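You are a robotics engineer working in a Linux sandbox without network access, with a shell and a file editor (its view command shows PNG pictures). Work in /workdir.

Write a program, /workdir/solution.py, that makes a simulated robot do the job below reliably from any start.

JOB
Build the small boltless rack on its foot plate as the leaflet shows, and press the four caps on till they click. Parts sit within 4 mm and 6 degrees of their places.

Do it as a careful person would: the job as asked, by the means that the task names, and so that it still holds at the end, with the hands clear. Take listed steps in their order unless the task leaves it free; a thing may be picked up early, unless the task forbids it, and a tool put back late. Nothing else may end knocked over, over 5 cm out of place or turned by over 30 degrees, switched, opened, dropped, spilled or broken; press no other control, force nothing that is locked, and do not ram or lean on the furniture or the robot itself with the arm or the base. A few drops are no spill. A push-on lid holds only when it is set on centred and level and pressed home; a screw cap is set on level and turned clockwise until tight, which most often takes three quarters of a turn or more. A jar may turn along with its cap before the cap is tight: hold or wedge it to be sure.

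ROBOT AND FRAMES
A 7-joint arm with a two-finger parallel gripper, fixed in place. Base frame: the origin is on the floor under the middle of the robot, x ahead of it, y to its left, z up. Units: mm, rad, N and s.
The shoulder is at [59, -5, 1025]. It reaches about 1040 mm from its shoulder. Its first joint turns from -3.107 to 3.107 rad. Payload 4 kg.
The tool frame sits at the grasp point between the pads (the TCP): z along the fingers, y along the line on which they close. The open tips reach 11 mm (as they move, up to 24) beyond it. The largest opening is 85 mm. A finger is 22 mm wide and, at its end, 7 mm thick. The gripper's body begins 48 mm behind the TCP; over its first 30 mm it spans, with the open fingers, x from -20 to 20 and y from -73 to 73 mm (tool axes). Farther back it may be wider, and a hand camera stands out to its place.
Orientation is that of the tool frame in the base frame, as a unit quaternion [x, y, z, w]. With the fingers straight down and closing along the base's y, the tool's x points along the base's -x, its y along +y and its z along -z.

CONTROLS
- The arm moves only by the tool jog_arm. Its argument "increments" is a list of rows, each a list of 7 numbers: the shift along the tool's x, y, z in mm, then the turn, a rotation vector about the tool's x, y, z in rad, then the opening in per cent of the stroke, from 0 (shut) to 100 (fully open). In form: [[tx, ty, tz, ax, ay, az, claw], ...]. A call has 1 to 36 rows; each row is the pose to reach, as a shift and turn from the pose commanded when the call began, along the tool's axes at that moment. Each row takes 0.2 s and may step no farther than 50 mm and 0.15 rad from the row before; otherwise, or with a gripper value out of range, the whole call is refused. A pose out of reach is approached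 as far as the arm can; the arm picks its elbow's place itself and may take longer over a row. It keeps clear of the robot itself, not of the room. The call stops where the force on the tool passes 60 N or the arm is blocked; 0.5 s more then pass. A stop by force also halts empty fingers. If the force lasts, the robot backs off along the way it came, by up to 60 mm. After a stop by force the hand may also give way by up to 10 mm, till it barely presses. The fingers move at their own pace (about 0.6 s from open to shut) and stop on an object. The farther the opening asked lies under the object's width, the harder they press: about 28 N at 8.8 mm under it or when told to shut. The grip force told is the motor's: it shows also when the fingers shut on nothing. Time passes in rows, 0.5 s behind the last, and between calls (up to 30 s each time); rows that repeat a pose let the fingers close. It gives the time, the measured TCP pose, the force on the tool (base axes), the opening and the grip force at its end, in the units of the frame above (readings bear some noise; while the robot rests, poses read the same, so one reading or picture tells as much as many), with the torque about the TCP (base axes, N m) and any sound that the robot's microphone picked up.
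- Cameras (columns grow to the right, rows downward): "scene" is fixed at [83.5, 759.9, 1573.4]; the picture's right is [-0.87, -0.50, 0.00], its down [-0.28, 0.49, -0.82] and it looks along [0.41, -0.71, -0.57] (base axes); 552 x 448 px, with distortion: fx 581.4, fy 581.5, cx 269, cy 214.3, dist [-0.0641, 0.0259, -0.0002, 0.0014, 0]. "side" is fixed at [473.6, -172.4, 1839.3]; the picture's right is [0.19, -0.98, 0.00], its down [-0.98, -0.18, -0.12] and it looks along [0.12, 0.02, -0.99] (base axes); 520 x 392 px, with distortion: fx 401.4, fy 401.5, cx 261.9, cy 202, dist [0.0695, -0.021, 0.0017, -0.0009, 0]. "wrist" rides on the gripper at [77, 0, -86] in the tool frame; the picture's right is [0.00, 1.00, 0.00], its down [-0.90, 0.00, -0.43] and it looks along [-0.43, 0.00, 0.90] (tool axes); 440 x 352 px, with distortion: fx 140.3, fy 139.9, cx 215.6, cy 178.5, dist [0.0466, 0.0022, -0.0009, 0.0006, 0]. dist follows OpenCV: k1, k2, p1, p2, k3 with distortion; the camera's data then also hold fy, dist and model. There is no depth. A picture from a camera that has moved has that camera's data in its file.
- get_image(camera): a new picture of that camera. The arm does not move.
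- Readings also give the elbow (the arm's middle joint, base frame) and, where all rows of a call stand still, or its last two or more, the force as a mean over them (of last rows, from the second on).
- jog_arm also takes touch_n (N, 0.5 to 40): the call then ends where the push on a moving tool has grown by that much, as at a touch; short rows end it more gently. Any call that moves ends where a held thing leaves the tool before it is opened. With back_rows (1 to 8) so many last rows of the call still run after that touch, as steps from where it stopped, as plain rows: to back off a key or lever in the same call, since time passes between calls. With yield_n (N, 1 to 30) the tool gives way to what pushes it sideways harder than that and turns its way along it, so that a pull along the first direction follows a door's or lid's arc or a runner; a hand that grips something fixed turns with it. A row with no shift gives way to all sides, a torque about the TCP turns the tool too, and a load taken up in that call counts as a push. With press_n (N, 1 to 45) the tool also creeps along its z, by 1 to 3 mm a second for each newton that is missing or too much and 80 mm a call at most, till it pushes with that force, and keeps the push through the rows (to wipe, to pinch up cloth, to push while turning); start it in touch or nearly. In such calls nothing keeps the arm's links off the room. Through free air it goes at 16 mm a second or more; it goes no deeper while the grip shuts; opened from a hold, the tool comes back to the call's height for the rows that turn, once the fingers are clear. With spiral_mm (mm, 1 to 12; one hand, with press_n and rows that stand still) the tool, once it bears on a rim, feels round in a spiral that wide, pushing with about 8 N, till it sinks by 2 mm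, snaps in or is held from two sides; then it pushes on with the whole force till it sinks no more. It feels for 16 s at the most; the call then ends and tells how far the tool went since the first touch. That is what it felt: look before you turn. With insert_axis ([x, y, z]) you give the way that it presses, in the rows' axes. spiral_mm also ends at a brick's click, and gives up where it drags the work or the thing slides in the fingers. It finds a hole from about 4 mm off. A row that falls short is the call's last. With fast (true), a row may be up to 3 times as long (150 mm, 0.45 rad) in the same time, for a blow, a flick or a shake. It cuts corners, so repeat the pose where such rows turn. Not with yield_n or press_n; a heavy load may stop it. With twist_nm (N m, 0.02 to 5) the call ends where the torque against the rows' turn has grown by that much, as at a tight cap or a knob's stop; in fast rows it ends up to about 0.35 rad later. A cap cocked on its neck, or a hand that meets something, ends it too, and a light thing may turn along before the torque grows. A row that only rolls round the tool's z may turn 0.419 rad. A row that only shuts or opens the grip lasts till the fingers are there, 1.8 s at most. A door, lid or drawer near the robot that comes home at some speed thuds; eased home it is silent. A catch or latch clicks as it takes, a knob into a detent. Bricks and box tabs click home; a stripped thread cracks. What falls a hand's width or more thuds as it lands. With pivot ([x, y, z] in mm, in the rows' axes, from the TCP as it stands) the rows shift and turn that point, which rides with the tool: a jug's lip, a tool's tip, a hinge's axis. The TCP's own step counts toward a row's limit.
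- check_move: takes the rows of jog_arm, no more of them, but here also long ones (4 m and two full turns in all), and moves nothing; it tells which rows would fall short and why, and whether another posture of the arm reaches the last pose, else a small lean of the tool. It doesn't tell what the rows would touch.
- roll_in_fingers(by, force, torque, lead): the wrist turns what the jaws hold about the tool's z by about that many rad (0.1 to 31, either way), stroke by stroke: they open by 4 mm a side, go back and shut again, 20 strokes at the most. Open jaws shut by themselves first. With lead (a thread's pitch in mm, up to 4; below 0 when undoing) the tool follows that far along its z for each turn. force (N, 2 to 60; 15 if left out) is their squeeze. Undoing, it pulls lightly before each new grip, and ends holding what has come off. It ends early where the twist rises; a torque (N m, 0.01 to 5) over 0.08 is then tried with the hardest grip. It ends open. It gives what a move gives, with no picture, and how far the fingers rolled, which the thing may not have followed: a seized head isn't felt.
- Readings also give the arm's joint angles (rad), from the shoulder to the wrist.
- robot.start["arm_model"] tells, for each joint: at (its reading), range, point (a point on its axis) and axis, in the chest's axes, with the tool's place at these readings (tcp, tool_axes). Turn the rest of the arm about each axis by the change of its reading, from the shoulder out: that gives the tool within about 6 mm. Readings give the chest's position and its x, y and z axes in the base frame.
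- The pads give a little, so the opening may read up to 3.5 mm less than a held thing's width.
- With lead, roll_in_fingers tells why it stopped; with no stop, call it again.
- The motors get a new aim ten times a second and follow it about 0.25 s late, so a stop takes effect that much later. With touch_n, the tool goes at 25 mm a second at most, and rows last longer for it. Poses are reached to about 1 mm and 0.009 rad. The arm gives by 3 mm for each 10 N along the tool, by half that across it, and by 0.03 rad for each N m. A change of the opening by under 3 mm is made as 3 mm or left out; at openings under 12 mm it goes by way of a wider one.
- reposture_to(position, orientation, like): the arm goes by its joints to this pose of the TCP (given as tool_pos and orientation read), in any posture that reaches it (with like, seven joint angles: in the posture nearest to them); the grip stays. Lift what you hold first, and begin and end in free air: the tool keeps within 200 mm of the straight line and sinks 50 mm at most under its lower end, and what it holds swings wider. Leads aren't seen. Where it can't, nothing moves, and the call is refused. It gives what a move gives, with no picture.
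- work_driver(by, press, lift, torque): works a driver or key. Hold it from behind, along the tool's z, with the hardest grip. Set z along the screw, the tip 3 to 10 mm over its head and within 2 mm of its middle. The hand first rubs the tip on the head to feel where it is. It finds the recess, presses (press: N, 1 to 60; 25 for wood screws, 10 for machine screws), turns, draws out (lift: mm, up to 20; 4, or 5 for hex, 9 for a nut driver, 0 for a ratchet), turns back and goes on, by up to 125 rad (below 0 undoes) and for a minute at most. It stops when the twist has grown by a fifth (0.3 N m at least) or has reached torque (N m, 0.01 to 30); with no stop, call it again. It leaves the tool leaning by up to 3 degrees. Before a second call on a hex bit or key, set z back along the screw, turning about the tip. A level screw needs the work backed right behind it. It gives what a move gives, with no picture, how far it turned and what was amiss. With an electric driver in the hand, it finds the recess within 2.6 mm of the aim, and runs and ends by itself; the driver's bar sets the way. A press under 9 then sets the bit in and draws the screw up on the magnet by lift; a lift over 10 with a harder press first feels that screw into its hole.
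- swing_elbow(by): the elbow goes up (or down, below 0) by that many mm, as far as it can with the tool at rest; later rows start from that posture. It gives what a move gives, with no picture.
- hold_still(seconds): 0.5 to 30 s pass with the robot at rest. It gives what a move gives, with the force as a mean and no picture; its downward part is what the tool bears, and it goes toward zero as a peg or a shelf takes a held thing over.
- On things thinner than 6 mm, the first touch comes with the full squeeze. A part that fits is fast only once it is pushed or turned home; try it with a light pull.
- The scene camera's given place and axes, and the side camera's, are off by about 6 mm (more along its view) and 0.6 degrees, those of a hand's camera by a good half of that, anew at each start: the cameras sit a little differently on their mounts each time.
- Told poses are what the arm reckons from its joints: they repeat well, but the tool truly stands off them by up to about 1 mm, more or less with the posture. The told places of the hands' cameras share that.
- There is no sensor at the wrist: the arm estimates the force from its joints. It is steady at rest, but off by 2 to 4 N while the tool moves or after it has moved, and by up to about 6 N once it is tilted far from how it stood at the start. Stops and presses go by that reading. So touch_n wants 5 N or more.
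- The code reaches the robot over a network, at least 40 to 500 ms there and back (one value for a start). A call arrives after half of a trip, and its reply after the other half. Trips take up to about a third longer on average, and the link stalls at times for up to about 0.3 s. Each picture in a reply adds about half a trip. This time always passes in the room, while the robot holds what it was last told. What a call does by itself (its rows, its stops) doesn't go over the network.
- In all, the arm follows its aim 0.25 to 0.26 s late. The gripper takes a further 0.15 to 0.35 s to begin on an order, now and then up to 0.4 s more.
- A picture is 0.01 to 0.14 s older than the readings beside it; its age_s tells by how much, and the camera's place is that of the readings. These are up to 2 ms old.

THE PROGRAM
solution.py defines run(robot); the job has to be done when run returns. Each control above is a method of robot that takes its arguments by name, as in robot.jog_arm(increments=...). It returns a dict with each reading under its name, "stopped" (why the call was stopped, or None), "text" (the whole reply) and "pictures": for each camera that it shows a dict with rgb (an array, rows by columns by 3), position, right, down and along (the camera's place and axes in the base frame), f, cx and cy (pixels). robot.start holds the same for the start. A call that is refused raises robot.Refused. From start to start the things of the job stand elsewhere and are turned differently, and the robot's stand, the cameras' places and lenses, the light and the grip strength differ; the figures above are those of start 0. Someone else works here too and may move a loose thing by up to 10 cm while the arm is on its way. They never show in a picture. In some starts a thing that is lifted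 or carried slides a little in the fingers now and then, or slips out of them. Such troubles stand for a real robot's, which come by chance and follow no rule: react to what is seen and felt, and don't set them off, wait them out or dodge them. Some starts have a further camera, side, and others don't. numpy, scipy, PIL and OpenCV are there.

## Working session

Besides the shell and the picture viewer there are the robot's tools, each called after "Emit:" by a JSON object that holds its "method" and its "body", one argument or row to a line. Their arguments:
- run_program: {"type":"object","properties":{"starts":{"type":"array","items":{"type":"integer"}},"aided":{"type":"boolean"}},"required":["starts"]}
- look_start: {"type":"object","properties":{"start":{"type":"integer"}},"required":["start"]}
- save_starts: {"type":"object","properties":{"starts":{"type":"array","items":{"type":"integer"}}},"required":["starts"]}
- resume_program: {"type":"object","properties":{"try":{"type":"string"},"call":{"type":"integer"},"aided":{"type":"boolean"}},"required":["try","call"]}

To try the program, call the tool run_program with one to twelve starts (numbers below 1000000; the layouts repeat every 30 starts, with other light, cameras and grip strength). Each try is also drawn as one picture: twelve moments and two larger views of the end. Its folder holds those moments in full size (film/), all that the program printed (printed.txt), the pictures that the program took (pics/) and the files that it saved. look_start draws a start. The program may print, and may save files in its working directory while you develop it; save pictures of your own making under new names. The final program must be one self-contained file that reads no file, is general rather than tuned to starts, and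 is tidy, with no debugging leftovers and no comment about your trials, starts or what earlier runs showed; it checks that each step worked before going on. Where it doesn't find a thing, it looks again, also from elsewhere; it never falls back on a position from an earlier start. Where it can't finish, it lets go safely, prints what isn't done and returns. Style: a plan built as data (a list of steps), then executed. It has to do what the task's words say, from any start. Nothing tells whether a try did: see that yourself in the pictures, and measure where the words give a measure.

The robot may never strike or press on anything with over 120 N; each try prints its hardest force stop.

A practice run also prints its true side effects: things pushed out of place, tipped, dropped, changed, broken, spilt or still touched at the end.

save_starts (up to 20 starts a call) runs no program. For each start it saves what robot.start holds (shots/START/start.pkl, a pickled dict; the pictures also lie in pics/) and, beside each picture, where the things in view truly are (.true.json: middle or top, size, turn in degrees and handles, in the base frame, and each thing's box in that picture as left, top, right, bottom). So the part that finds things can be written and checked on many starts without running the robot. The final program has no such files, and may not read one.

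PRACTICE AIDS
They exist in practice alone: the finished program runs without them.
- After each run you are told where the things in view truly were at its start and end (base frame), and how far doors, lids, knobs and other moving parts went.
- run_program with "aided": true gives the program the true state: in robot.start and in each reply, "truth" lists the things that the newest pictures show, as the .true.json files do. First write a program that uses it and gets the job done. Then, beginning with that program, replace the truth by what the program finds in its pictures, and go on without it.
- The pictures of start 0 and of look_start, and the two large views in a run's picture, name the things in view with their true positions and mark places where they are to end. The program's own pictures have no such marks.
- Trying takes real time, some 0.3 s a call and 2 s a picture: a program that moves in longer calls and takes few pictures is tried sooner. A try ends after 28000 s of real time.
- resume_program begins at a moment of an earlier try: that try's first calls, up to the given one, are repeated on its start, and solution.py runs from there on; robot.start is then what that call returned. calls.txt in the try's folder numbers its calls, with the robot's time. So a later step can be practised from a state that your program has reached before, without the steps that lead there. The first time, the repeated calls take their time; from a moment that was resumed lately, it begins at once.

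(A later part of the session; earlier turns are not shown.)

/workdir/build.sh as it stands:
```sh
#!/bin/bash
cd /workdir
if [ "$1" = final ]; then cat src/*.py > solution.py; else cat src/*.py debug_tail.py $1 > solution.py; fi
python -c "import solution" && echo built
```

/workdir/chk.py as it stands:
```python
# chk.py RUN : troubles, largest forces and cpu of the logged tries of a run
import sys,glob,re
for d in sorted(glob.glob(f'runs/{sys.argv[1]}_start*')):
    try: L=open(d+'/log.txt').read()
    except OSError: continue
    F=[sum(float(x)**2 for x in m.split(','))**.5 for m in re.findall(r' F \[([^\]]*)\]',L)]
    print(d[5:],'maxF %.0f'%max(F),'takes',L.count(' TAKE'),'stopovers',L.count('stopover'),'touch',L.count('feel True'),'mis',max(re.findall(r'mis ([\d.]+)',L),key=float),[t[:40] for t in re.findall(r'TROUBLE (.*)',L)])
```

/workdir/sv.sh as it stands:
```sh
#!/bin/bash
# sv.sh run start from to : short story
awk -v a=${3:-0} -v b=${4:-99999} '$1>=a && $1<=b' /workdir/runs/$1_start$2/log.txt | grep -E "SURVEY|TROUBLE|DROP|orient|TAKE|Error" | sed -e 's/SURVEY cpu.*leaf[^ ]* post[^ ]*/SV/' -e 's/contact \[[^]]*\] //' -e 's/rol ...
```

Emit:
{"method": "resume_program", "body": {
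  "try": "022_start35",
  "call": 272,
  "aided": true
}}

```text
start 35: the program ran to its end; ended at 1571 s after 247 calls; force stops 0; side effects: none; picture: runs/025_start35/film.png
truly, at the start (base frame, mm): rack foot plate middle [470.0, -101.0, 761.0], turned -90.0 degrees; rack post middle [591.0, 1.0, 820.0], turned -61.0 degrees; rack post middle [579.0, 219.0, 820.0], turned -150.0 degrees; rack post middle [790.0, 7.0, 750.0], turned -17.0 degrees; rack post middle [594.0, 135.0, 820.0], turned -176.0 degrees; rack beam middle [506.0, -399.0, 752.0], turned -88.0 degrees; rack beam middle [424.0, -434.0, 752.0], turned -93.0 degrees; rack deck middle [620.0, -420.0, 758.0], turned -89.0 degrees; post cap middle [489.0, 364.0, 748.0], turned 32.0 degrees; post cap middle [674.0, -27.0, 748.0], turned 62.0 degrees; post cap middle [720.0, -96.0, 748.0], turned -42.0 degrees; post cap middle [825.0, 116.0, 748.0], turned -43.0 degrees; post holder middle [673.0, 180.0, 760.0], turned -90.0 degrees
truly, at the end (base frame, mm): rack foot plate middle [470.0, -101.0, 761.0], turned -90.0 degrees; rack post middle [530.0, -221.0, 832.0], turned -90.0 degrees; rack post middle [410.0, -221.0, 832.0], turned -90.0 degrees; rack post middle [410.0, 19.0, 832.0], turned 90.0 degrees; rack post middle [530.0, 19.0, 832.0], turned 90.0 degrees; rack beam middle [410.0, -101.0, 863.0], turned 90.0 degrees; rack beam middle [530.0, -101.0, 863.0], turned -90.0 degrees; rack deck middle [471.0, -102.0, 885.0], turned 90.0 degrees; post cap middle [531.0, -221.0, 909.0], turned 0.0 degrees; post cap middle [530.0, 18.0, 909.0], turned 90.0 degrees; post cap middle [410.0, 19.0, 909.0], turned 0.0 degrees; post cap middle [410.0, -221.0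, 909.0], turned -179.0 degrees
The rack is built and its four caps have clicked home.
```

```bash
cd /workdir && export OMP_NUM_THREADS=1; grep -n "find_missing\|def puts\|make_plan" tsim.py; (timeout 560 python tsim.py plain 0 15 > /tmp/a.txt 2>&1 & timeout 560 python tsim.py plain 1 15 > /tmp/b.txt 2>&1; wait); cat /tmp/a.txt /tmp/b.txt | cut -c1-200
```

```text
10:def puts(b): return [_St(s.title,*s.site) for s in b.make_plan() if s.action=='put']
missing []
022_start30  P P P P B B D C C C C  20s
020_start122  P P P P B B D C C C C  16s
018_start4  P P P P B B Dr2 C C C C  14s
018_start6  a P P P P B B D C C C C  17s
019_start128  P P P P B B D C C C C  11s
019_start130  P P P P B B D C C C C  22s
020_start132  P P P s P B B D C C C C  17s
022_start44  P P P P B B D C C C C  10s
020_start136  P P P P B B D C C C C  6s
020_start138  P P P s P B B D C C C C  15s
021_start140  P P P P B B D C C C C  9s
018_start22  P P P s P B B Dr3 C C C C  10s
021_start144  P P P s P B B D C C C C  54s
021_start146  P P P P B B Dr3 C C C C  16s
018_start28  P P P P B B D C C C Cr2  19s
missing []
020_start121  P P P P B B D C C C C  14s
019_start123  P P P P B B D C C C C  21s
025_start35   FAIL hemmed 2s
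019_start127  P P P P B B D C C C C  15s
019_start129  P P P P B B D C C C C  20s
019_start131  P P P P B B D C C C C  13s
020_start133  P P P s s P B B D C C C C  15s
021_start135  a P P P P B B D C C C C  14s
020_start137  P P P s P B B D C C C C  10s
022_start49  P P P P B B D C C C C  13s
018_start21  P P P P B B D C C C C  6s
022_start53  P P P P B B D C C C C  7s
018_start25  P P P s P B B D C C C C  15s
021_start147  P P P P B B D C C C C  17s
023_start59  P P P s s P B B FAIL hemmed 10s
```

Emit:
{"method": "run_program", "body": {
  "starts": [150,151,152,153,154,155,156,157]
}}

```text
start 150: the program ran to its end; ended at 826 s after 311 calls; force stops 0; side effects: none; picture: runs/026_start150/film.png
truly, at the start (base frame, mm): rack foot plate middle [672.0, -153.0, 761.0], turned -97.0 degrees; rack post middle [841.0, -146.0, 820.0], turned -162.0 degrees; rack post middle [662.0, 55.0, 820.0], turned -134.0 degrees; rack post middle [575.0, 115.0, 837.0], turned 174.0 degrees; rack post middle [592.0, 185.0, 820.0], turned -102.0 degrees; rack beam middle [625.0, -441.0, 752.0], turned -108.0 degrees; rack beam middle [554.0, -451.0, 752.0], turned 92.0 degrees; rack deck middle [760.0, -479.0, 758.0], turned -92.0 degrees; post cap middle [568.0, 48.0, 748.0], turned 141.0 degrees; post cap middle [581.0, 116.0, 748.0], turned 49.0 degrees; post cap middle [507.0, -72.0, 748.0], turned -21.0 degrees; post cap middle [930.0, 100.0, 748.0], turned 76.0 degrees
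truly, at the end (base frame, mm): rack foot plate middle [672.0, -153.0, 761.0], turned -97.0 degrees; rack post middle [627.0, -27.0, 832.0], turned 83.0 degrees; rack post middle [746.0, -41.0, 832.0], turned -97.0 degrees; rack post middle [598.0, -264.0, 832.0], turned 83.0 degrees; rack post middle [717.0, -279.0, 832.0], turned -97.0 degrees; rack beam middle [613.0, -146.0, 863.0], turned 83.0 degrees; rack beam middle [732.0, -160.0, 863.0], turned 83.0 degrees; rack deck middle [673.0, -153.0, 885.0], turned -97.0 degrees; post cap middle [598.0, -264.0, 908.0], turned 83.0 degrees; post cap middle [746.0, -41.0, 908.0], turned 84.0 degrees; post cap middle [717.0, -279.0, 908.0], turned 83.0 degrees; post cap middle [627.0, -27.0, 908.0], turned 173.0 degrees
The rack is built and its four caps have clicked home.

start 151: the program ran to its end; ended at 1410 s after 435 calls; force stops 0; side effects: none; picture: runs/026_start151/film.png
truly, at the start (base frame, mm): rack foot plate middle [602.0, -265.0, 761.0], turned 179.0 degrees; rack post middle [730.0, 128.0, 820.0], turned 88.0 degrees; rack post middle [452.0, -92.0, 820.0], turned -86.0 degrees; rack post middle [509.0, 202.0, 820.0], turned 48.0 degrees; rack post middle [716.0, -144.0, 820.0], turned -93.0 degrees; rack beam middle [513.0, -653.0, 752.0], turned -71.0 degrees; rack beam middle [401.0, -443.0, 752.0], turned 97.0 degrees; rack deck middle [689.0, -536.0, 758.0], turned 60.0 degrees; post cap middle [645.0, -82.0, 748.0], turned -146.0 degrees; post cap middle [519.0, 0.0, 748.0], turned -165.0 degrees; post cap middle [529.0, 109.0, 748.0], turned -94.0 degrees; post cap middle [556.0, 52.0, 748.0], turned -165.0 degrees; post holder middle [673.0, 30.0, 760.0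], turned -90.0 degrees
truly, at the end (base frame, mm): rack foot plate middle [602.0, -265.0, 761.0], turned 179.0 degrees; rack post middle [722.0, -206.0, 832.0], turned -1.0 degrees; rack post middle [482.0, -324.0, 832.0], turned -1.0 degrees; rack post middle [721.0, -326.0, 832.0], turned 180.0 degrees; rack post middle [483.0, -204.0, 832.0], turned 179.0 degrees; rack beam middle [603.0, -205.0, 863.0], turned 0.0 degrees; rack beam middle [601.0, -325.0, 863.0], turned 180.0 degrees; rack deck middle [602.0, -264.0, 885.0], turned 0.0 degrees; post cap middle [483.0, -204.0, 908.0], turned 179.0 degrees; post cap middle [722.0, -206.0, 908.0], turned 90.0 degrees; post cap middle [721.0, -326.0, 908.0], turned -179.0 degrees; post cap middle [482.0, -324.0, 908.0], turned 180.0 degrees; post holder middle [673.0, 30.0, 760.0], turned -90.0 degrees
stand post 1: the part fell out of the fingers
stand post 2: the part fell out of the fingers
The rack is built and its four caps have clicked home.

start 152: the program ran to its end; ended at 1000 s after 360 calls; force stops 0; side effects: none; picture: runs/026_start152/film.png
truly, at the start (base frame, mm): rack foot plate middle [555.0, -137.0, 761.0], turned -62.0 degrees; rack post middle [499.0, 118.0, 820.0], turned 107.0 degrees; rack post middle [584.0, 151.0, 820.0], turned -139.0 degrees; rack post middle [437.0, 191.0, 756.0], turned 85.0 degrees; rack post middle [775.0, 179.0, 820.0], turned -79.0 degrees; rack beam middle [514.0, -437.0, 752.0], turned -95.0 degrees; rack beam middle [462.0, -471.0, 752.0], turned -97.0 degrees; rack deck middle [679.0, -476.0, 758.0], turned -53.0 degrees; post cap middle [802.0, 272.0, 748.0], turned 39.0 degrees; post cap middle [766.0, 118.0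, 748.0], turned 76.0 degrees; post cap middle [579.0, 213.0, 748.0], turned 131.0 degrees; post cap middle [473.0, 299.0, 748.0], turned 91.0 degrees
truly, at the end (base frame, mm): rack foot plate middle [555.0, -137.0, 761.0], turned -62.0 degrees; rack post middle [665.0, -215.0, 832.0], turned 118.0 degrees; rack post middle [559.0, -271.0, 832.0], turned -62.0 degrees; rack post middle [446.0, -60.0, 832.0], turned 119.0 degrees; rack post middle [552.0, -4.0, 832.0], turned -62.0 degrees; rack beam middle [503.0, -166.0, 863.0], turned -62.0 degrees; rack beam middle [609.0, -109.0, 863.0], turned -62.0 degrees; rack deck middle [557.0, -136.0, 885.0], turned 118.0 degrees; post cap middle [446.0, -61.0, 908.0], turned -62.0 degrees; post cap middle [552.0, -4.0, 908.0], turned 118.0 degrees; post cap middle [559.0, -271.0, 908.0], turned 118.0 degrees; post cap middle [665.0, -214.0, 909.0], turned 28.0 degrees
lay the deck on: the deck is not where it was
The rack is built and its four caps have clicked home.

start 153: the program ran to its end; ended at 846 s after 309 calls; force stops 0; side effects: none; picture: runs/026_start153/film.png
truly, at the start (base frame, mm): rack foot plate middle [575.0, -122.0, 761.0], turned -102.0 degrees; rack post middle [613.0, 159.0, 836.0], turned 163.0 degrees; rack post middle [724.0, -156.0, 820.0], turned 151.0 degrees; rack post middle [731.0, -32.0, 820.0], turned 49.0 degrees; rack post middle [455.0, 99.0, 820.0], turned -102.0 degrees; rack beam middle [565.0, -468.0, 752.0], turned 87.0 degrees; rack beam middle [485.0, -489.0, 752.0], turned -85.0 degrees; rack deck middle [729.0, -399.0, 758.0], turned -13.0 degrees; post cap middle [775.0, 121.0, 748.0], turned -62.0 degrees; post cap middle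 [509.0, 229.0, 748.0], turned -103.0 degrees; post cap middle [431.0, 253.0, 748.0], turned 162.0 degrees; post cap middle [500.0, -319.0, 748.0], turned -4.0 degrees; post holder middle [621.0, 156.0, 760.0], turned -90.0 degrees
truly, at the end (base frame, mm): rack foot plate middle [575.0, -122.0, 761.0], turned -102.0 degrees; rack post middle [659.0, -17.0, 832.0], turned 78.0 degrees; rack post middle [541.0, 7.0, 832.0], turned -102.0 degrees; rack post middle [492.0, -227.0, 832.0], turned 78.0 degrees; rack post middle [609.0, -252.0, 832.0], turned -102.0 degrees; rack beam middle [517.0, -110.0, 863.0], turned 78.0 degrees; rack beam middle [634.0, -135.0, 863.0], turned -102.0 degrees; rack deck middle [576.0, -122.0, 885.0], turned 78.0 degrees; post cap middle [541.0, 7.0, 908.0], turned -102.0 degrees; post cap middle [659.0, -18.0, 908.0], turned -102.0 degrees; post cap middle [492.0, -227.0, 908.0], turned 78.0 degrees; post cap middle [609.0, -252.0, 908.0], turned -12.0 degrees; post holder middle [621.0, 156.0, 760.0], turned -90.0 degrees
The rack is built and its four caps have clicked home.

start 154: the program ran to its end; ended at 789 s after 299 calls; force stops 0; side effects: none; picture: runs/026_start154/film.png
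truly, at the start (base frame, mm): rack foot plate middle [550.0, -132.0, 761.0], turned -96.0 degrees; rack post middle [572.0, 298.0, 820.0], turned -82.0 degrees; rack post middle [720.0, -212.0, 820.0], turned 118.0 degrees; rack post middle [418.0, 27.0, 820.0], turned 116.0 degrees; rack post middle [465.0, 277.0, 820.0], turned 158.0 degrees; rack beam middle [532.0, -511.0, 752.0], turned -98.0 degrees; rack beam middle [412.0, -339.0, 752.0], turned -90.0 degrees; rack deck middle [754.0, -554.0, 758.0], turned 117.0 degrees; post cap middle [807.0, 222.0, 748.0], turned 53.0 degrees; post cap middle [724.0, 271.0, 748.0], turned -41.0 degrees; post cap middle [558.0, 168.0, 748.0], turned -70.0 degrees; post cap middle [484.0, 86.0, 748.0], turned 180.0 degrees
truly, at the end (base frame, mm): rack foot plate middle [550.0, -132.0, 761.0], turned -96.0 degrees; rack post middle [597.0, -258.0, 832.0], turned -96.0 degrees; rack post middle [504.0, -7.0, 832.0], turned -96.0 degrees; rack post middle [478.0, -245.0, 832.0], turned 84.0 degrees; rack post middle [623.0, -20.0, 832.0], turned 84.0 degrees; rack beam middle [491.0, -126.0, 863.0], turned -96.0 degrees; rack beam middle [609.0, -139.0, 863.0], turned -96.0 degrees; rack deck middle [551.0, -133.0, 885.0], turned -96.0 degrees; post cap middle [503.0, -7.0, 908.0], turned 84.0 degrees; post cap middle [478.0, -244.0, 909.0], turned -96.0 degrees; post cap middle [597.0, -258.0, 908.0], turned -96.0 degrees; post cap middle [622.0, -20.0, 909.0], turned 174.0 degrees; post holder middle [673.0, 130.0, 760.0], turned -90.0 degrees
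The rack is built and its four caps have clicked home.

start 155: the program ran to its end; ended at 937 s after 313 calls; force stops 0; side effects: none; picture: runs/026_start155/film.png
truly, at the start (base frame, mm): rack foot plate middle [470.0, -101.0, 761.0], turned -90.0 degrees; rack post middle [591.0, 1.0, 820.0], turned -61.0 degrees; rack post middle [579.0, 219.0, 820.0], turned -150.0 degrees; rack post middle [790.0, 7.0, 750.0], turned -17.0 degrees; rack post middle [594.0, 135.0, 820.0], turned -176.0 degrees; rack beam middle [506.0, -399.0, 752.0], turned -88.0 degrees; rack beam middle [424.0, -434.0, 752.0], turned -93.0 degrees; rack deck middle [620.0, -420.0, 758.0], turned -89.0 degrees; post cap middle [489.0, 364.0, 748.0], turned 32.0 degrees; post cap middle [674.0, -27.0, 748.0], turned 62.0 degrees; post cap middle [720.0, -96.0, 748.0], turned -42.0 degrees; post cap middle [825.0, 116.0, 748.0], turned -43.0 degrees
truly, at the end (base frame, mm): rack foot plate middle [470.0, -101.0, 761.0], turned -90.0 degrees; rack post middle [530.0, -221.0, 832.0], turned -91.0 degrees; rack post middle [410.0, -221.0, 832.0], turned -90.0 degrees; rack post middle [410.0, 19.0, 832.0], turned 90.0 degrees; rack post middle [530.0, 19.0, 832.0], turned 90.0 degrees; rack beam middle [411.0, -101.0, 863.0], turned -90.0 degrees; rack beam middle [531.0, -101.0, 863.0], turned -90.0 degrees; rack deck middle [471.0, -101.0, 885.0], turned -90.0 degrees; post cap middle [530.0, -221.0, 909.0], turned 0.0 degrees; post cap middle [530.0, 18.0, 908.0], turned 91.0 degrees; post cap middle [410.0, -221.0, 909.0], turned 0.0 degrees; post cap middle [410.0, 19.0, 908.0], turned 90.0 degrees
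The rack is built and its four caps have clicked home.

start 156: the program ran to its end; ended at 1007 s after 381 calls; force stops 0; side effects: none; picture: runs/026_start156/film.png
truly, at the start (base frame, mm): rack foot plate middle [683.0, -100.0, 761.0], turned -90.0 degrees; rack post middle [674.0, 76.0, 820.0], turned -27.0 degrees; rack post middle [567.0, -93.0, 820.0], turned 71.0 degrees; rack post middle [700.0, 300.0, 820.0], turned -96.0 degrees; rack post middle [660.0, 158.0, 820.0], turned 153.0 degrees; rack beam middle [616.0, -442.0, 752.0], turned -89.0 degrees; rack beam middle [580.0, -429.0, 752.0], turned 87.0 degrees; rack deck middle [770.0, -425.0, 758.0], turned -131.0 degrees; post cap middle [575.0, 203.0, 748.0], turned -175.0 degrees; post cap middle [584.0, 145.0, 748.0], turned 18.0 degrees; post cap middle [525.0, -15.0, 748.0], turned -142.0 degrees; post cap middle [821.0, -180.0, 748.0], turned 136.0 degrees; post holder middle [773.0, 180.0, 760.0], turned -90.0 degrees
truly, at the end (base frame, mm): rack foot plate middle [683.0, -100.0, 761.0], turned -90.0 degrees; rack post middle [623.0, 20.0, 832.0], turned -90.0 degrees; rack post middle [743.0, -220.0, 832.0], turned 90.0 degrees; rack post middle [743.0, 20.0, 832.0], turned -90.0 degrees; rack post middle [623.0, -220.0, 832.0], turned 90.0 degrees; rack beam middle [744.0, -100.0, 863.0], turned -90.0 degrees; rack beam middle [624.0, -100.0, 863.0], turned 90.0 degrees; rack deck middle [684.0, -101.0, 885.0], turned -90.0 degrees; post cap middle [743.0, 19.0, 908.0], turned 89.0 degrees; post cap middle [623.0, -219.0, 908.0], turned -1.0 degrees; post cap middle [623.0, 20.0, 909.0], turned -90.0 degrees; post cap middle [743.0, -220.0,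 909.0], turned 180.0 degrees
clear round the plate: the part fell out of the fingers
set cap 3 on: the cap is not where it was
The rack is built and its four caps have clicked home.

start 157: the program ran to its end; ended at 746 s after 293 calls; force stops 0; side effects: none; picture: runs/026_start157/film.png
truly, at the start (base frame, mm): rack foot plate middle [578.0, -253.0, 761.0], turned -91.0 degrees; rack post middle [777.0, 100.0, 820.0], turned -39.0 degrees; rack post middle [587.0, -2.0, 820.0], turned 132.0 degrees; rack post middle [577.0, 115.0, 820.0], turned -23.0 degrees; rack post middle [758.0, -24.0, 820.0], turned 75.0 degrees; rack beam middle [400.0, -416.0, 752.0], turned -91.0 degrees; rack beam middle [500.0, -526.0, 752.0], turned -94.0 degrees; rack deck middle [655.0, -585.0, 758.0], turned -118.0 degrees; post cap middle [536.0, -30.0, 748.0], turned 102.0 degrees; post cap middle [740.0, -143.0, 748.0], turned -132.0 degrees; post cap middle [640.0, 140.0, 748.0], turned 11.0 degrees; post cap middle [573.0, 36.0, 748.0], turned 35.0 degrees; post holder middle [685.0, -14.0, 760.0], turned -92.0 degrees
truly, at the end (base frame, mm): rack foot plate middle [578.0, -253.0, 761.0], turned -91.0 degrees; rack post middle [520.0, -132.0, 832.0], turned 89.0 degrees; rack post middle [640.0, -134.0, 832.0], turned 89.0 degrees; rack post middle [516.0, -372.0, 832.0], turned -91.0 degrees; rack post middle [636.0, -374.0, 832.0], turned 89.0 degrees; rack beam middle [638.0, -254.0, 863.0], turned -91.0 degrees; rack beam middle [518.0, -252.0, 863.0], turned -91.0 degrees; rack deck middle [579.0, -253.0, 885.0], turned -91.0 degrees; post cap middle [520.0, -133.0, 909.0], turned 89.0 degrees; post cap middle [636.0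, -373.0, 908.0], turned 179.0 degrees; post cap middle [640.0, -134.0, 909.0], turned -1.0 degrees; post cap middle [516.0, -371.0, 908.0], turned 0.0 degrees; post holder middle [685.0, -14.0, 760.0], turned -92.0 degrees
The rack is built and its four caps have clicked home.
```

```bash
cd /workdir && python chk.py 026; ls runs/026_start150 | grep -v "^s[0-9]"; cp -r src src_026; ./build.sh final; awk 'length>120' solution.py | wc -l; python -m pyflakes solution.py 2>&1 | head; python - <<'EOF'
import ast,re,collections
s=open('solution.py').read(); t=ast.parse(s)
words=collections.Counter(re.findall(r'[A-Za-z_]\w*',s))
names=[n.name for n in ast.walk(t) if isinstance(n,(ast.FunctionDef,ast.ClassDef))]+[n.id for n in ast.walk(t) if isinstance(n,ast.Name) and isinstance(n.ctx,ast.Store)]
print('once:',sorted({n for n in names if words[n]<2}))
print(re.findall(r'.*(?:truth|pickle|open\(|debug|TODO|trial run|start \d).*',s))
EOF
```

```text
026_start150 maxF 35 takes 11 stopovers 0 touch 9 mis 2.8 []
026_start151 maxF 35 takes 15 stopovers 2 touch 14 mis 1.8 ['the part fell out of the fingers', 'the part fell out of the fingers']
026_start152 maxF 35 takes 12 stopovers 0 touch 16 mis 1.9 ['the deck is not where it was']
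026_start153 maxF 35 takes 11 stopovers 0 touch 14 mis 2.3 []
026_start154 maxF 35 takes 11 stopovers 0 touch 14 mis 1.6 []
026_start155 maxF 35 takes 12 stopovers 1 touch 15 mis 1.7 []
026_start156 maxF 34 takes 13 stopovers 1 touch 10 mis 1.1 ['the part fell out of the fingers', 'the cap is not where it was']
026_start157 maxF 35 takes 11 stopovers 0 touch 12 mis 3.5 []
calls.txt
end.pkl
film
film.png
log.txt
pics
printed.txt
solution.py
survey019.pkl
survey088.pkl
built
0
python3.13: No module named pyflakes
once: []
[]
```

```bash
cd /workdir && ./sv.sh 026 151 0 99999 240 | head -30
```

```text
 103.5 SV deck[688,-535,758] beam[513,-652,752] beam[401,-442,752] post[730,128,820] post[508,203,820] post[451,-92,820] post[715,-144,820] cap[529,109,748] cap[555,52,748] cap[645,-81,748] cap[518,0,748]
 103.5 TAKE [451,-92,820.] close 0 lean 34/34 final
 162.5 TROUBLE the part fell out of the fingers
 265.8 orient cap [684,-54,748.] up 1.0 0.0/-33.0
 304.9 orient cap [685,-54,748.] up 1.0 0.0/-45.2
 304.9 SV deck[688,-535,758] beam[513,-653,752] beam[401,-442,752] post[730,128,820] post[509,202,820] post[716,-144,820] cap[529,109,748] cap[556,52,748] cap[518,0,748] post[614,-134,749]t90 cap[685,-54,748]
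 304.9 TAKE [509,202,820.] close 0 lean 34/34 final
 382.4 TAKE [ 716,-144, 820.] close 0 lean 11/11 final
 404.4 TROUBLE the part fell out of the fingers
 505.0 orient cap [701,-58,748.] up 1.0 0.0/-27.3
 505.0 orient cap [506, 36,748.] up 1.0 0.0/-27.4
 549.6 orient cap [701,-59,748.] up 1.0 0.0/-38.0
 559.1 orient cap [506, 36,748.] up 1.0 0.0/-39.3
 559.1 SV deck[688,-535,758] beam[513,-653,752] beam[401,-442,752] post[730,128,820] post[721,-326,832] cap[529,109,748] cap[518,0,748] post[613,-135,749]t90 post[693,-103,750]t89 cap[701,-59,748] cap[506,36,748]
 559.1 TAKE [730,128,820.] close 0 lean 11/11 final
 615.9 TAKE [ 613,-135, 749.] close 0 lean 0/0 stopover [660,191,750.]
 657.8 TAKE [620,260,750.] close 0 lean 56/34 final
 739.7 TAKE [ 693,-103, 750.] close 0 lean 0/0 stopover [660,191,750.]
 783.4 TAKE [620,260,750.] close 0 lean 34/56 final
 846.9 TAKE [ 401,-442, 752.] close 1 lean 0/0 final
 899.9 TAKE [ 513,-653, 752.] close 1 lean 23/23 final
 950.3 TAKE [ 688,-535, 758.] close 0 lean 23/23 final
1010.6 TAKE [529,109,748.] close 0 lean 22/23 final
1063.4 TAKE [518, -0,748.] close 0 lean 11/11 final
1112.6 TAKE [506, 36,748.] close 1 lean 11/11 final
1154.5 TAKE [701,-59,748.] close 1 lean 34/34 final
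1409.3 SV deck[602,-264,885] beam[603,-205,863] beam[601,-325,863] post[722,-205,831] post[721,-326,831] cap[721,-326,907] cap[722,-206,907] post[481,-324,832] post[483,-204,832] cap[483,-204,907] cap[481,-325,908]
```

Emit:
{"method": "run_program", "body": {
  "starts": [158,159,160,161,162,163,164,165,166,167,168,169]
}}

```text
start 158: the simulator could not run this start; take another

start 159: the program ran to its end; ended at 1445 s after 469 calls; force stops 0; side effects: none; picture: runs/027_start159/film.png
truly, at the start (base frame, mm): rack foot plate middle [732.0, -188.0, 761.0], turned 97.0 degrees; rack post middle [806.0, 37.0, 820.0], turned -41.0 degrees; rack post middle [606.0, 306.0, 820.0], turned -31.0 degrees; rack post middle [521.0, -102.0, 820.0], turned 91.0 degrees; rack post middle [622.0, 218.0, 820.0], turned 151.0 degrees; rack beam middle [622.0, -510.0, 752.0], turned -94.0 degrees; rack beam middle [513.0, -389.0, 752.0], turned 105.0 degrees; rack deck middle [731.0, -518.0, 758.0], turned 89.0 degrees; post cap middle [693.0, 10.0, 748.0], turned 89.0 degrees; post cap middle [503.0, -3.0, 748.0], turned 146.0 degrees; post cap middle [491.0, -174.0, 748.0], turned -58.0 degrees; post cap middle [587.0, -268.0, 748.0], turned 169.0 degrees
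truly, at the end (base frame, mm): rack foot plate middle [732.0, -188.0, 761.0], turned 97.0 degrees; rack post middle [806.0, -299.0, 832.0], turned -83.0 degrees; rack post middle [657.0, -77.0, 832.0], turned 97.0 degrees; rack post middle [688.0, -314.0, 832.0], turned 97.0 degrees; rack post middle [776.0, -61.0, 832.0], turned 97.0 degrees; rack beam middle [790.0, -179.0, 863.0], turned -83.0 degrees; rack beam middle [673.0, -195.0, 863.0], turned 97.0 degrees; rack deck middle [732.0, -187.0, 885.0], turned 97.0 degrees; post cap middle [806.0, -298.0, 908.0], turned -172.0 degrees; post cap middle [687.0, -313.0, 909.0], turned -172.0 degrees; post cap middle [776.0, -61.0, 908.0], turned -83.0 degrees; post cap middle [657.0, -77.0, 908.0], turned -82.0 degrees
stand post 2: the part fell out of the fingers
lay the deck on: the part fell out of the fingers
set cap 2 on: the part fell out of the fingers
The rack is built and its four caps have clicked home.

start 160: the simulator could not run this start; take another

start 161: the program ran to its end; ended at 1459 s after 492 calls; force stops 0; side effects: none; picture: runs/027_start161/film.png
truly, at the start (base frame, mm): rack foot plate middle [700.0, -184.0, 761.0], turned 83.0 degrees; rack post middle [793.0, 107.0, 836.0], turned -77.0 degrees; rack post middle [520.0, -37.0, 820.0], turned 99.0 degrees; rack post middle [626.0, -5.0, 756.0], turned -123.0 degrees; rack post middle [571.0, 156.0, 820.0], turned 142.0 degrees; rack beam middle [474.0, -558.0, 752.0], turned -86.0 degrees; rack beam middle [513.0, -510.0, 752.0], turned -92.0 degrees; rack deck middle [670.0, -522.0, 758.0], turned 20.0 degrees; post cap middle [486.0, -133.0, 748.0], turned 113.0 degrees; post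 cap middle [553.0, 33.0, 748.0], turned -173.0 degrees; post cap middle [857.0, 127.0, 748.0], turned 132.0 degrees; post cap middle [544.0, -157.0, 748.0], turned 24.0 degrees; post holder middle [740.0, 113.0, 760.0], turned -108.0 degrees
truly, at the end (base frame, mm): rack foot plate middle [758.0, -259.0, 761.0], turned 82.0 degrees; rack post middle [800.0, -385.0, 832.0], turned -98.0 degrees; rack post middle [715.0, -131.0, 832.0], turned -98.0 degrees; rack post middle [682.0, -369.0, 832.0], turned -98.0 degrees; rack post middle [833.0, -148.0, 832.0], turned 82.0 degrees; rack beam middle [699.0, -250.0, 863.0], turned -98.0 degrees; rack beam middle [816.0, -266.0, 863.0], turned -98.0 degrees; rack deck middle [757.0, -258.0, 885.0], turned 82.0 degrees; post cap middle [682.0, -368.0, 908.0], turned 173.0 degrees; post cap middle [800.0, -385.0, 908.0], turned -98.0 degrees; post cap middle [715.0, -132.0, 908.0], turned 82.0 degrees; post cap middle [833.0, -148.0, 908.0], turned 81.0 degrees
stand post 1: the foot plate is not where it was
stand post 1: the part fell out of the fingers
hook in beam 1: the part fell out of the fingers
The rack is built and its four caps have clicked home.

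start 162: the program did not end by itself; ended at 96 s after 34 calls; force stops 0; side effects: none; picture: runs/027_start162/film.png
truly, at the start (base frame, mm): rack foot plate middle [488.0, -216.0, 761.0], turned -109.0 degrees; rack post middle [353.0, 38.0, 820.0], turned 128.0 degrees; rack post middle [679.0, -251.0, 820.0], turned 55.0 degrees; rack post middle [489.0, -4.0, 820.0], turned -108.0 degrees; rack post middle [701.0, 13.0, 756.0], turned -177.0 degrees; rack beam middle [475.0, -507.0, 752.0], turned -85.0 degrees; rack beam middle [402.0, -543.0, 752.0], turned -79.0 degrees; rack deck middle [635.0, -585.0, 758.0], turned -27.0 degrees; post cap middle [745.0, 145.0, 748.0], turned -51.0 degrees; post cap middle [420.0, 47.0, 748.0], turned -128.0 degrees; post cap middle [645.0, -46.0, 748.0], turned 92.0 degrees; post cap middle [611.0, 188.0, 748.0], turned -95.0 degrees; post holder middle [558.0, 56.0, 760.0], turned -87.0 degrees
truly, at the end (base frame, mm): rack foot plate middle [488.0, -216.0, 761.0], turned -109.0 degrees; rack post middle [353.0, 38.0, 820.0], turned 128.0 degrees; rack post middle [679.0, -251.0, 820.0], turned 55.0 degrees; rack post middle [489.0, -4.0, 820.0], turned -108.0 degrees; rack post middle [701.0, 13.0, 756.0], turned -177.0 degrees; rack beam middle [475.0, -507.0, 752.0], turned -85.0 degrees; rack beam middle [402.0, -543.0, 752.0], turned -79.0 degrees; rack deck middle [635.0, -585.0, 758.0], turned -27.0 degrees; post cap middle [745.0, 145.0, 748.0], turned -51.0 degrees; post cap middle [420.0, 47.0, 748.0], turned -128.0 degrees; post cap middle [645.0, -46.0, 748.0], turned 92.0 degrees; post cap middle [611.0, 188.0, 748.0], turned -95.0 degrees; post holder middle [558.0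, 56.0, 760.0], turned -87.0 degrees

start 163: the simulator could not run this start; take another

start 164: the simulator could not run this start; take another

start 165: the simulator could not run this start; take another

start 166: the program ran to its end; ended at 1864 s after 610 calls; force stops 0; side effects: rk cap0 on the floor; picture: runs/027_start166/film.png
truly, at the start (base frame, mm): rack foot plate middle [649.0, -96.0, 761.0], turned 164.0 degrees; rack post middle [487.0, 202.0, 820.0], turned 4.0 degrees; rack post middle [850.0, 176.0, 820.0], turned -11.0 degrees; rack post middle [637.0, 348.0, 820.0], turned 84.0 degrees; rack post middle [694.0, 202.0, 836.0], turned -28.0 degrees; rack beam middle [521.0, -379.0, 752.0], turned -96.0 degrees; rack beam middle [473.0, -399.0, 752.0], turned -93.0 degrees; rack deck middle [674.0, -528.0, 758.0], turned 109.0 degrees; post cap middle [519.0, 246.0, 748.0], turned 80.0 degrees; post cap middle [568.0, 386.0, 748.0], turned -122.0 degrees; post cap middle [711.0, 323.0, 748.0], turned 60.0 degrees; post cap middle [500.0, 140.0, 748.0], turned 71.0 degrees
truly, at the end (base frame, mm): rack foot plate middle [649.0, -96.0, 761.0], turned 164.0 degrees; rack post middle [551.0, -5.0, 832.0], turned -16.0 degrees; rack post middle [517.0, -121.0, 832.0], turned 164.0 degrees; rack post middle [748.0, -187.0, 832.0], turned -16.0 degrees; rack post middle [781.0, -72.0, 832.0], turned -16.0 degrees; rack beam middle [632.0, -154.0, 863.0], turned -16.0 degrees; rack beam middle [666.0, -39.0, 863.0], turned -16.0 degrees; rack deck middle [649.0, -96.0, 885.0], turned 163.0 degrees; post cap middle [-213.0, 235.0, 8.0], turned -133.0 degrees; post cap middle [781.0, -71.0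, 909.0], turned 163.0 degrees; post cap middle [748.0, -187.0, 909.0], turned -16.0 degrees; post cap middle [550.0, -5.0, 909.0], turned 74.0 degrees; post holder middle [730.0, 195.0, 760.0], turned -97.0 degrees; rack leaflet middle [988.0, -140.0, 873.0], turned -85.0 degrees
set cap 3 on: the part fell out of the fingers
set cap 4 on: no loose cap was found
set cap 4 on: no loose cap was found
set cap 4 on: no loose cap was found
set cap 4 on: no loose cap was found
set cap 4 on: no loose cap was found
set cap 4 on: no loose cap was found
Not done: set cap 4 on, press cap 1 home, press cap 2 home, press cap 3 home, press cap 4 home

start 167: the program ran to its end; ended at 1031 s after 331 calls; force stops 0; side effects: none; picture: runs/027_start167/film.png
truly, at the start (base frame, mm): rack foot plate middle [628.0, -135.0, 761.0], turned -179.0 degrees; rack post middle [476.0, 9.0, 820.0], turned -99.0 degrees; rack post middle [765.0, 35.0, 750.0], turned 16.0 degrees; rack post middle [685.0, -15.0, 756.0], turned -28.0 degrees; rack post middle [577.0, 273.0, 820.0], turned 2.0 degrees; rack beam middle [637.0, -290.0, 752.0], turned -169.0 degrees; rack beam middle [470.0, -368.0, 752.0], turned 108.0 degrees; rack deck middle [682.0, -519.0, 758.0], turned 70.0 degrees; post cap middle [498.0, 259.0, 748.0], turned -67.0 degrees; post cap middle [433.0, -22.0, 748.0], turned 6.0 degrees; post cap middle [463.0, 112.0, 748.0], turned -54.0 degrees; post cap middle [781.0, 181.0, 748.0], turned 52.0 degrees
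truly, at the end (base frame, mm): rack foot plate middle [628.0, -135.0, 761.0], turned -179.0 degrees; rack post middle [747.0, -74.0, 832.0], turned 1.0 degrees; rack post middle [509.0, -196.0, 832.0], turned -179.0 degrees; rack post middle [508.0, -76.0, 832.0], turned -179.0 degrees; rack post middle [749.0, -194.0, 832.0], turned 1.0 degrees; rack beam middle [628.0, -75.0, 863.0], turned -180.0 degrees; rack beam middle [629.0, -195.0, 863.0], turned -179.0 degrees; rack deck middle [629.0, -135.0, 885.0], turned 1.0 degrees; post cap middle [748.0, -194.0, 908.0], turned -178.0 degrees; post cap middle [509.0, -76.0, 909.0], turned -89.0 degrees; post cap middle [511.0, -197.0, 909.0], turned -89.0 degrees; post cap middle [747.0, -74.0, 908.0], turned 1.0 degrees; post holder middle [588.0, 114.0, 760.0], turned -114.0 degrees
The rack is built and its four caps have clicked home.

start 168: the simulator could not run this start; take another

start 169: the program ran to its end; ended at 920 s after 293 calls; force stops 0; side effects: none; picture: runs/027_start169/film.png
truly, at the start (base frame, mm): rack foot plate middle [557.0, -261.0, 761.0], turned -170.0 degrees; rack post middle [612.0, 227.0, 820.0], turned -81.0 degrees; rack post middle [686.0, -57.0, 820.0], turned -10.0 degrees; rack post middle [482.0, 178.0, 820.0], turned 128.0 degrees; rack post middle [546.0, -14.0, 820.0], turned 158.0 degrees; rack beam middle [373.0, -265.0, 752.0], turned 88.0 degrees; rack beam middle [430.0, -554.0, 752.0], turned -85.0 degrees; rack deck middle [608.0, -525.0, 758.0], turned -20.0 degrees; post cap middle [398.0, 110.0, 748.0], turned 91.0 degrees; post cap middle [453.0, 62.0, 748.0], turned 93.0 degrees; post cap middle [623.0,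 -43.0, 748.0], turned 41.0 degrees; post cap middle [425.0, 249.0, 748.0], turned -152.0 degrees; post holder middle [623.0, 80.0, 760.0], turned -90.0 degrees
truly, at the end (base frame, mm): rack foot plate middle [557.0, -261.0, 761.0], turned -170.0 degrees; rack post middle [665.0, -182.0, 832.0], turned -170.0 degrees; rack post middle [429.0, -221.0, 832.0], turned -170.0 degrees; rack post middle [685.0, -300.0, 832.0], turned -170.0 degrees; rack post middle [449.0, -340.0, 832.0], turned 10.0 degrees; rack beam middle [547.0, -202.0, 863.0], turned -170.0 degrees; rack beam middle [567.0, -320.0, 863.0], turned 10.0 degrees; rack deck middle [558.0, -262.0, 885.0], turned 10.0 degrees; post cap middle [430.0, -221.0, 909.0], turned 100.0 degrees; post cap middle [665.0, -182.0, 908.0], turned -171.0 degrees; post cap middle [685.0, -300.0, 908.0], turned 10.0 degrees; post cap middle [450.0, -340.0, 908.0], turned 99.0 degrees; post holder middle [623.0, 80.0, 760.0], turned -90.0 degrees
The rack is built and its four caps have clicked home.
```

```bash
cd /workdir; ls runs | grep 027; ls runs/027_start162; cat runs/027_start162/printed.txt | tail; tail -4 runs/027_start162/calls.txt; free -m; nproc; cat /sys/fs/cgroup/memory.max /sys/fs/cgroup/memory.peak /sys/fs/cgroup/memory.events 2>/dev/null; dmesg 2>/dev/null | tail -5; ps aux --sort=-rss | head -5 | cut -c1-200; df -h /workdir /tmp | cat; du -sh runs
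```

```text
027_start158
027_start159
027_start160
027_start161
027_start162
027_start163
027_start164
027_start165
027_start166
027_start167
027_start168
027_start169
calls.txt
film
film.png
pics
printed.txt
solution.py
31 91.8 s jog_arm
32 92.0 s get_image
33 95.6 s jog_arm
34 95.8 s get_image
               total        used        free      shared  buff/cache   available
Mem:            3984         383        3521          13         324        3600
Swap:              0           0           0
2
USER       PID %CPU %MEM    VSZ   RSS TTY      STAT START   TIME COMMAND
root         1  0.6  0.3  66136 13892 ?        S<Ll Dec24   3:44 /process_api --firecracker-init --addr 0.0.0.0:2024 --max-ws-buffer-size 32768 --block-local-connections --log-vsock-port 5002 --contro
agent     6964  0.0  0.1   7112  4212 ?        R    00:52   0:00 ps aux --sort=-rss
agent     6966  0.0  0.0   7696  3340 ?        S    00:52   0:00 cut -c1-200
Filesystem      Size  Used Avail Use% Mounted on
/dev/vda        252G  9.7G   72G  12% /
/dev/vda        252G  9.7G   72G  12% /
8.2G	runs
```

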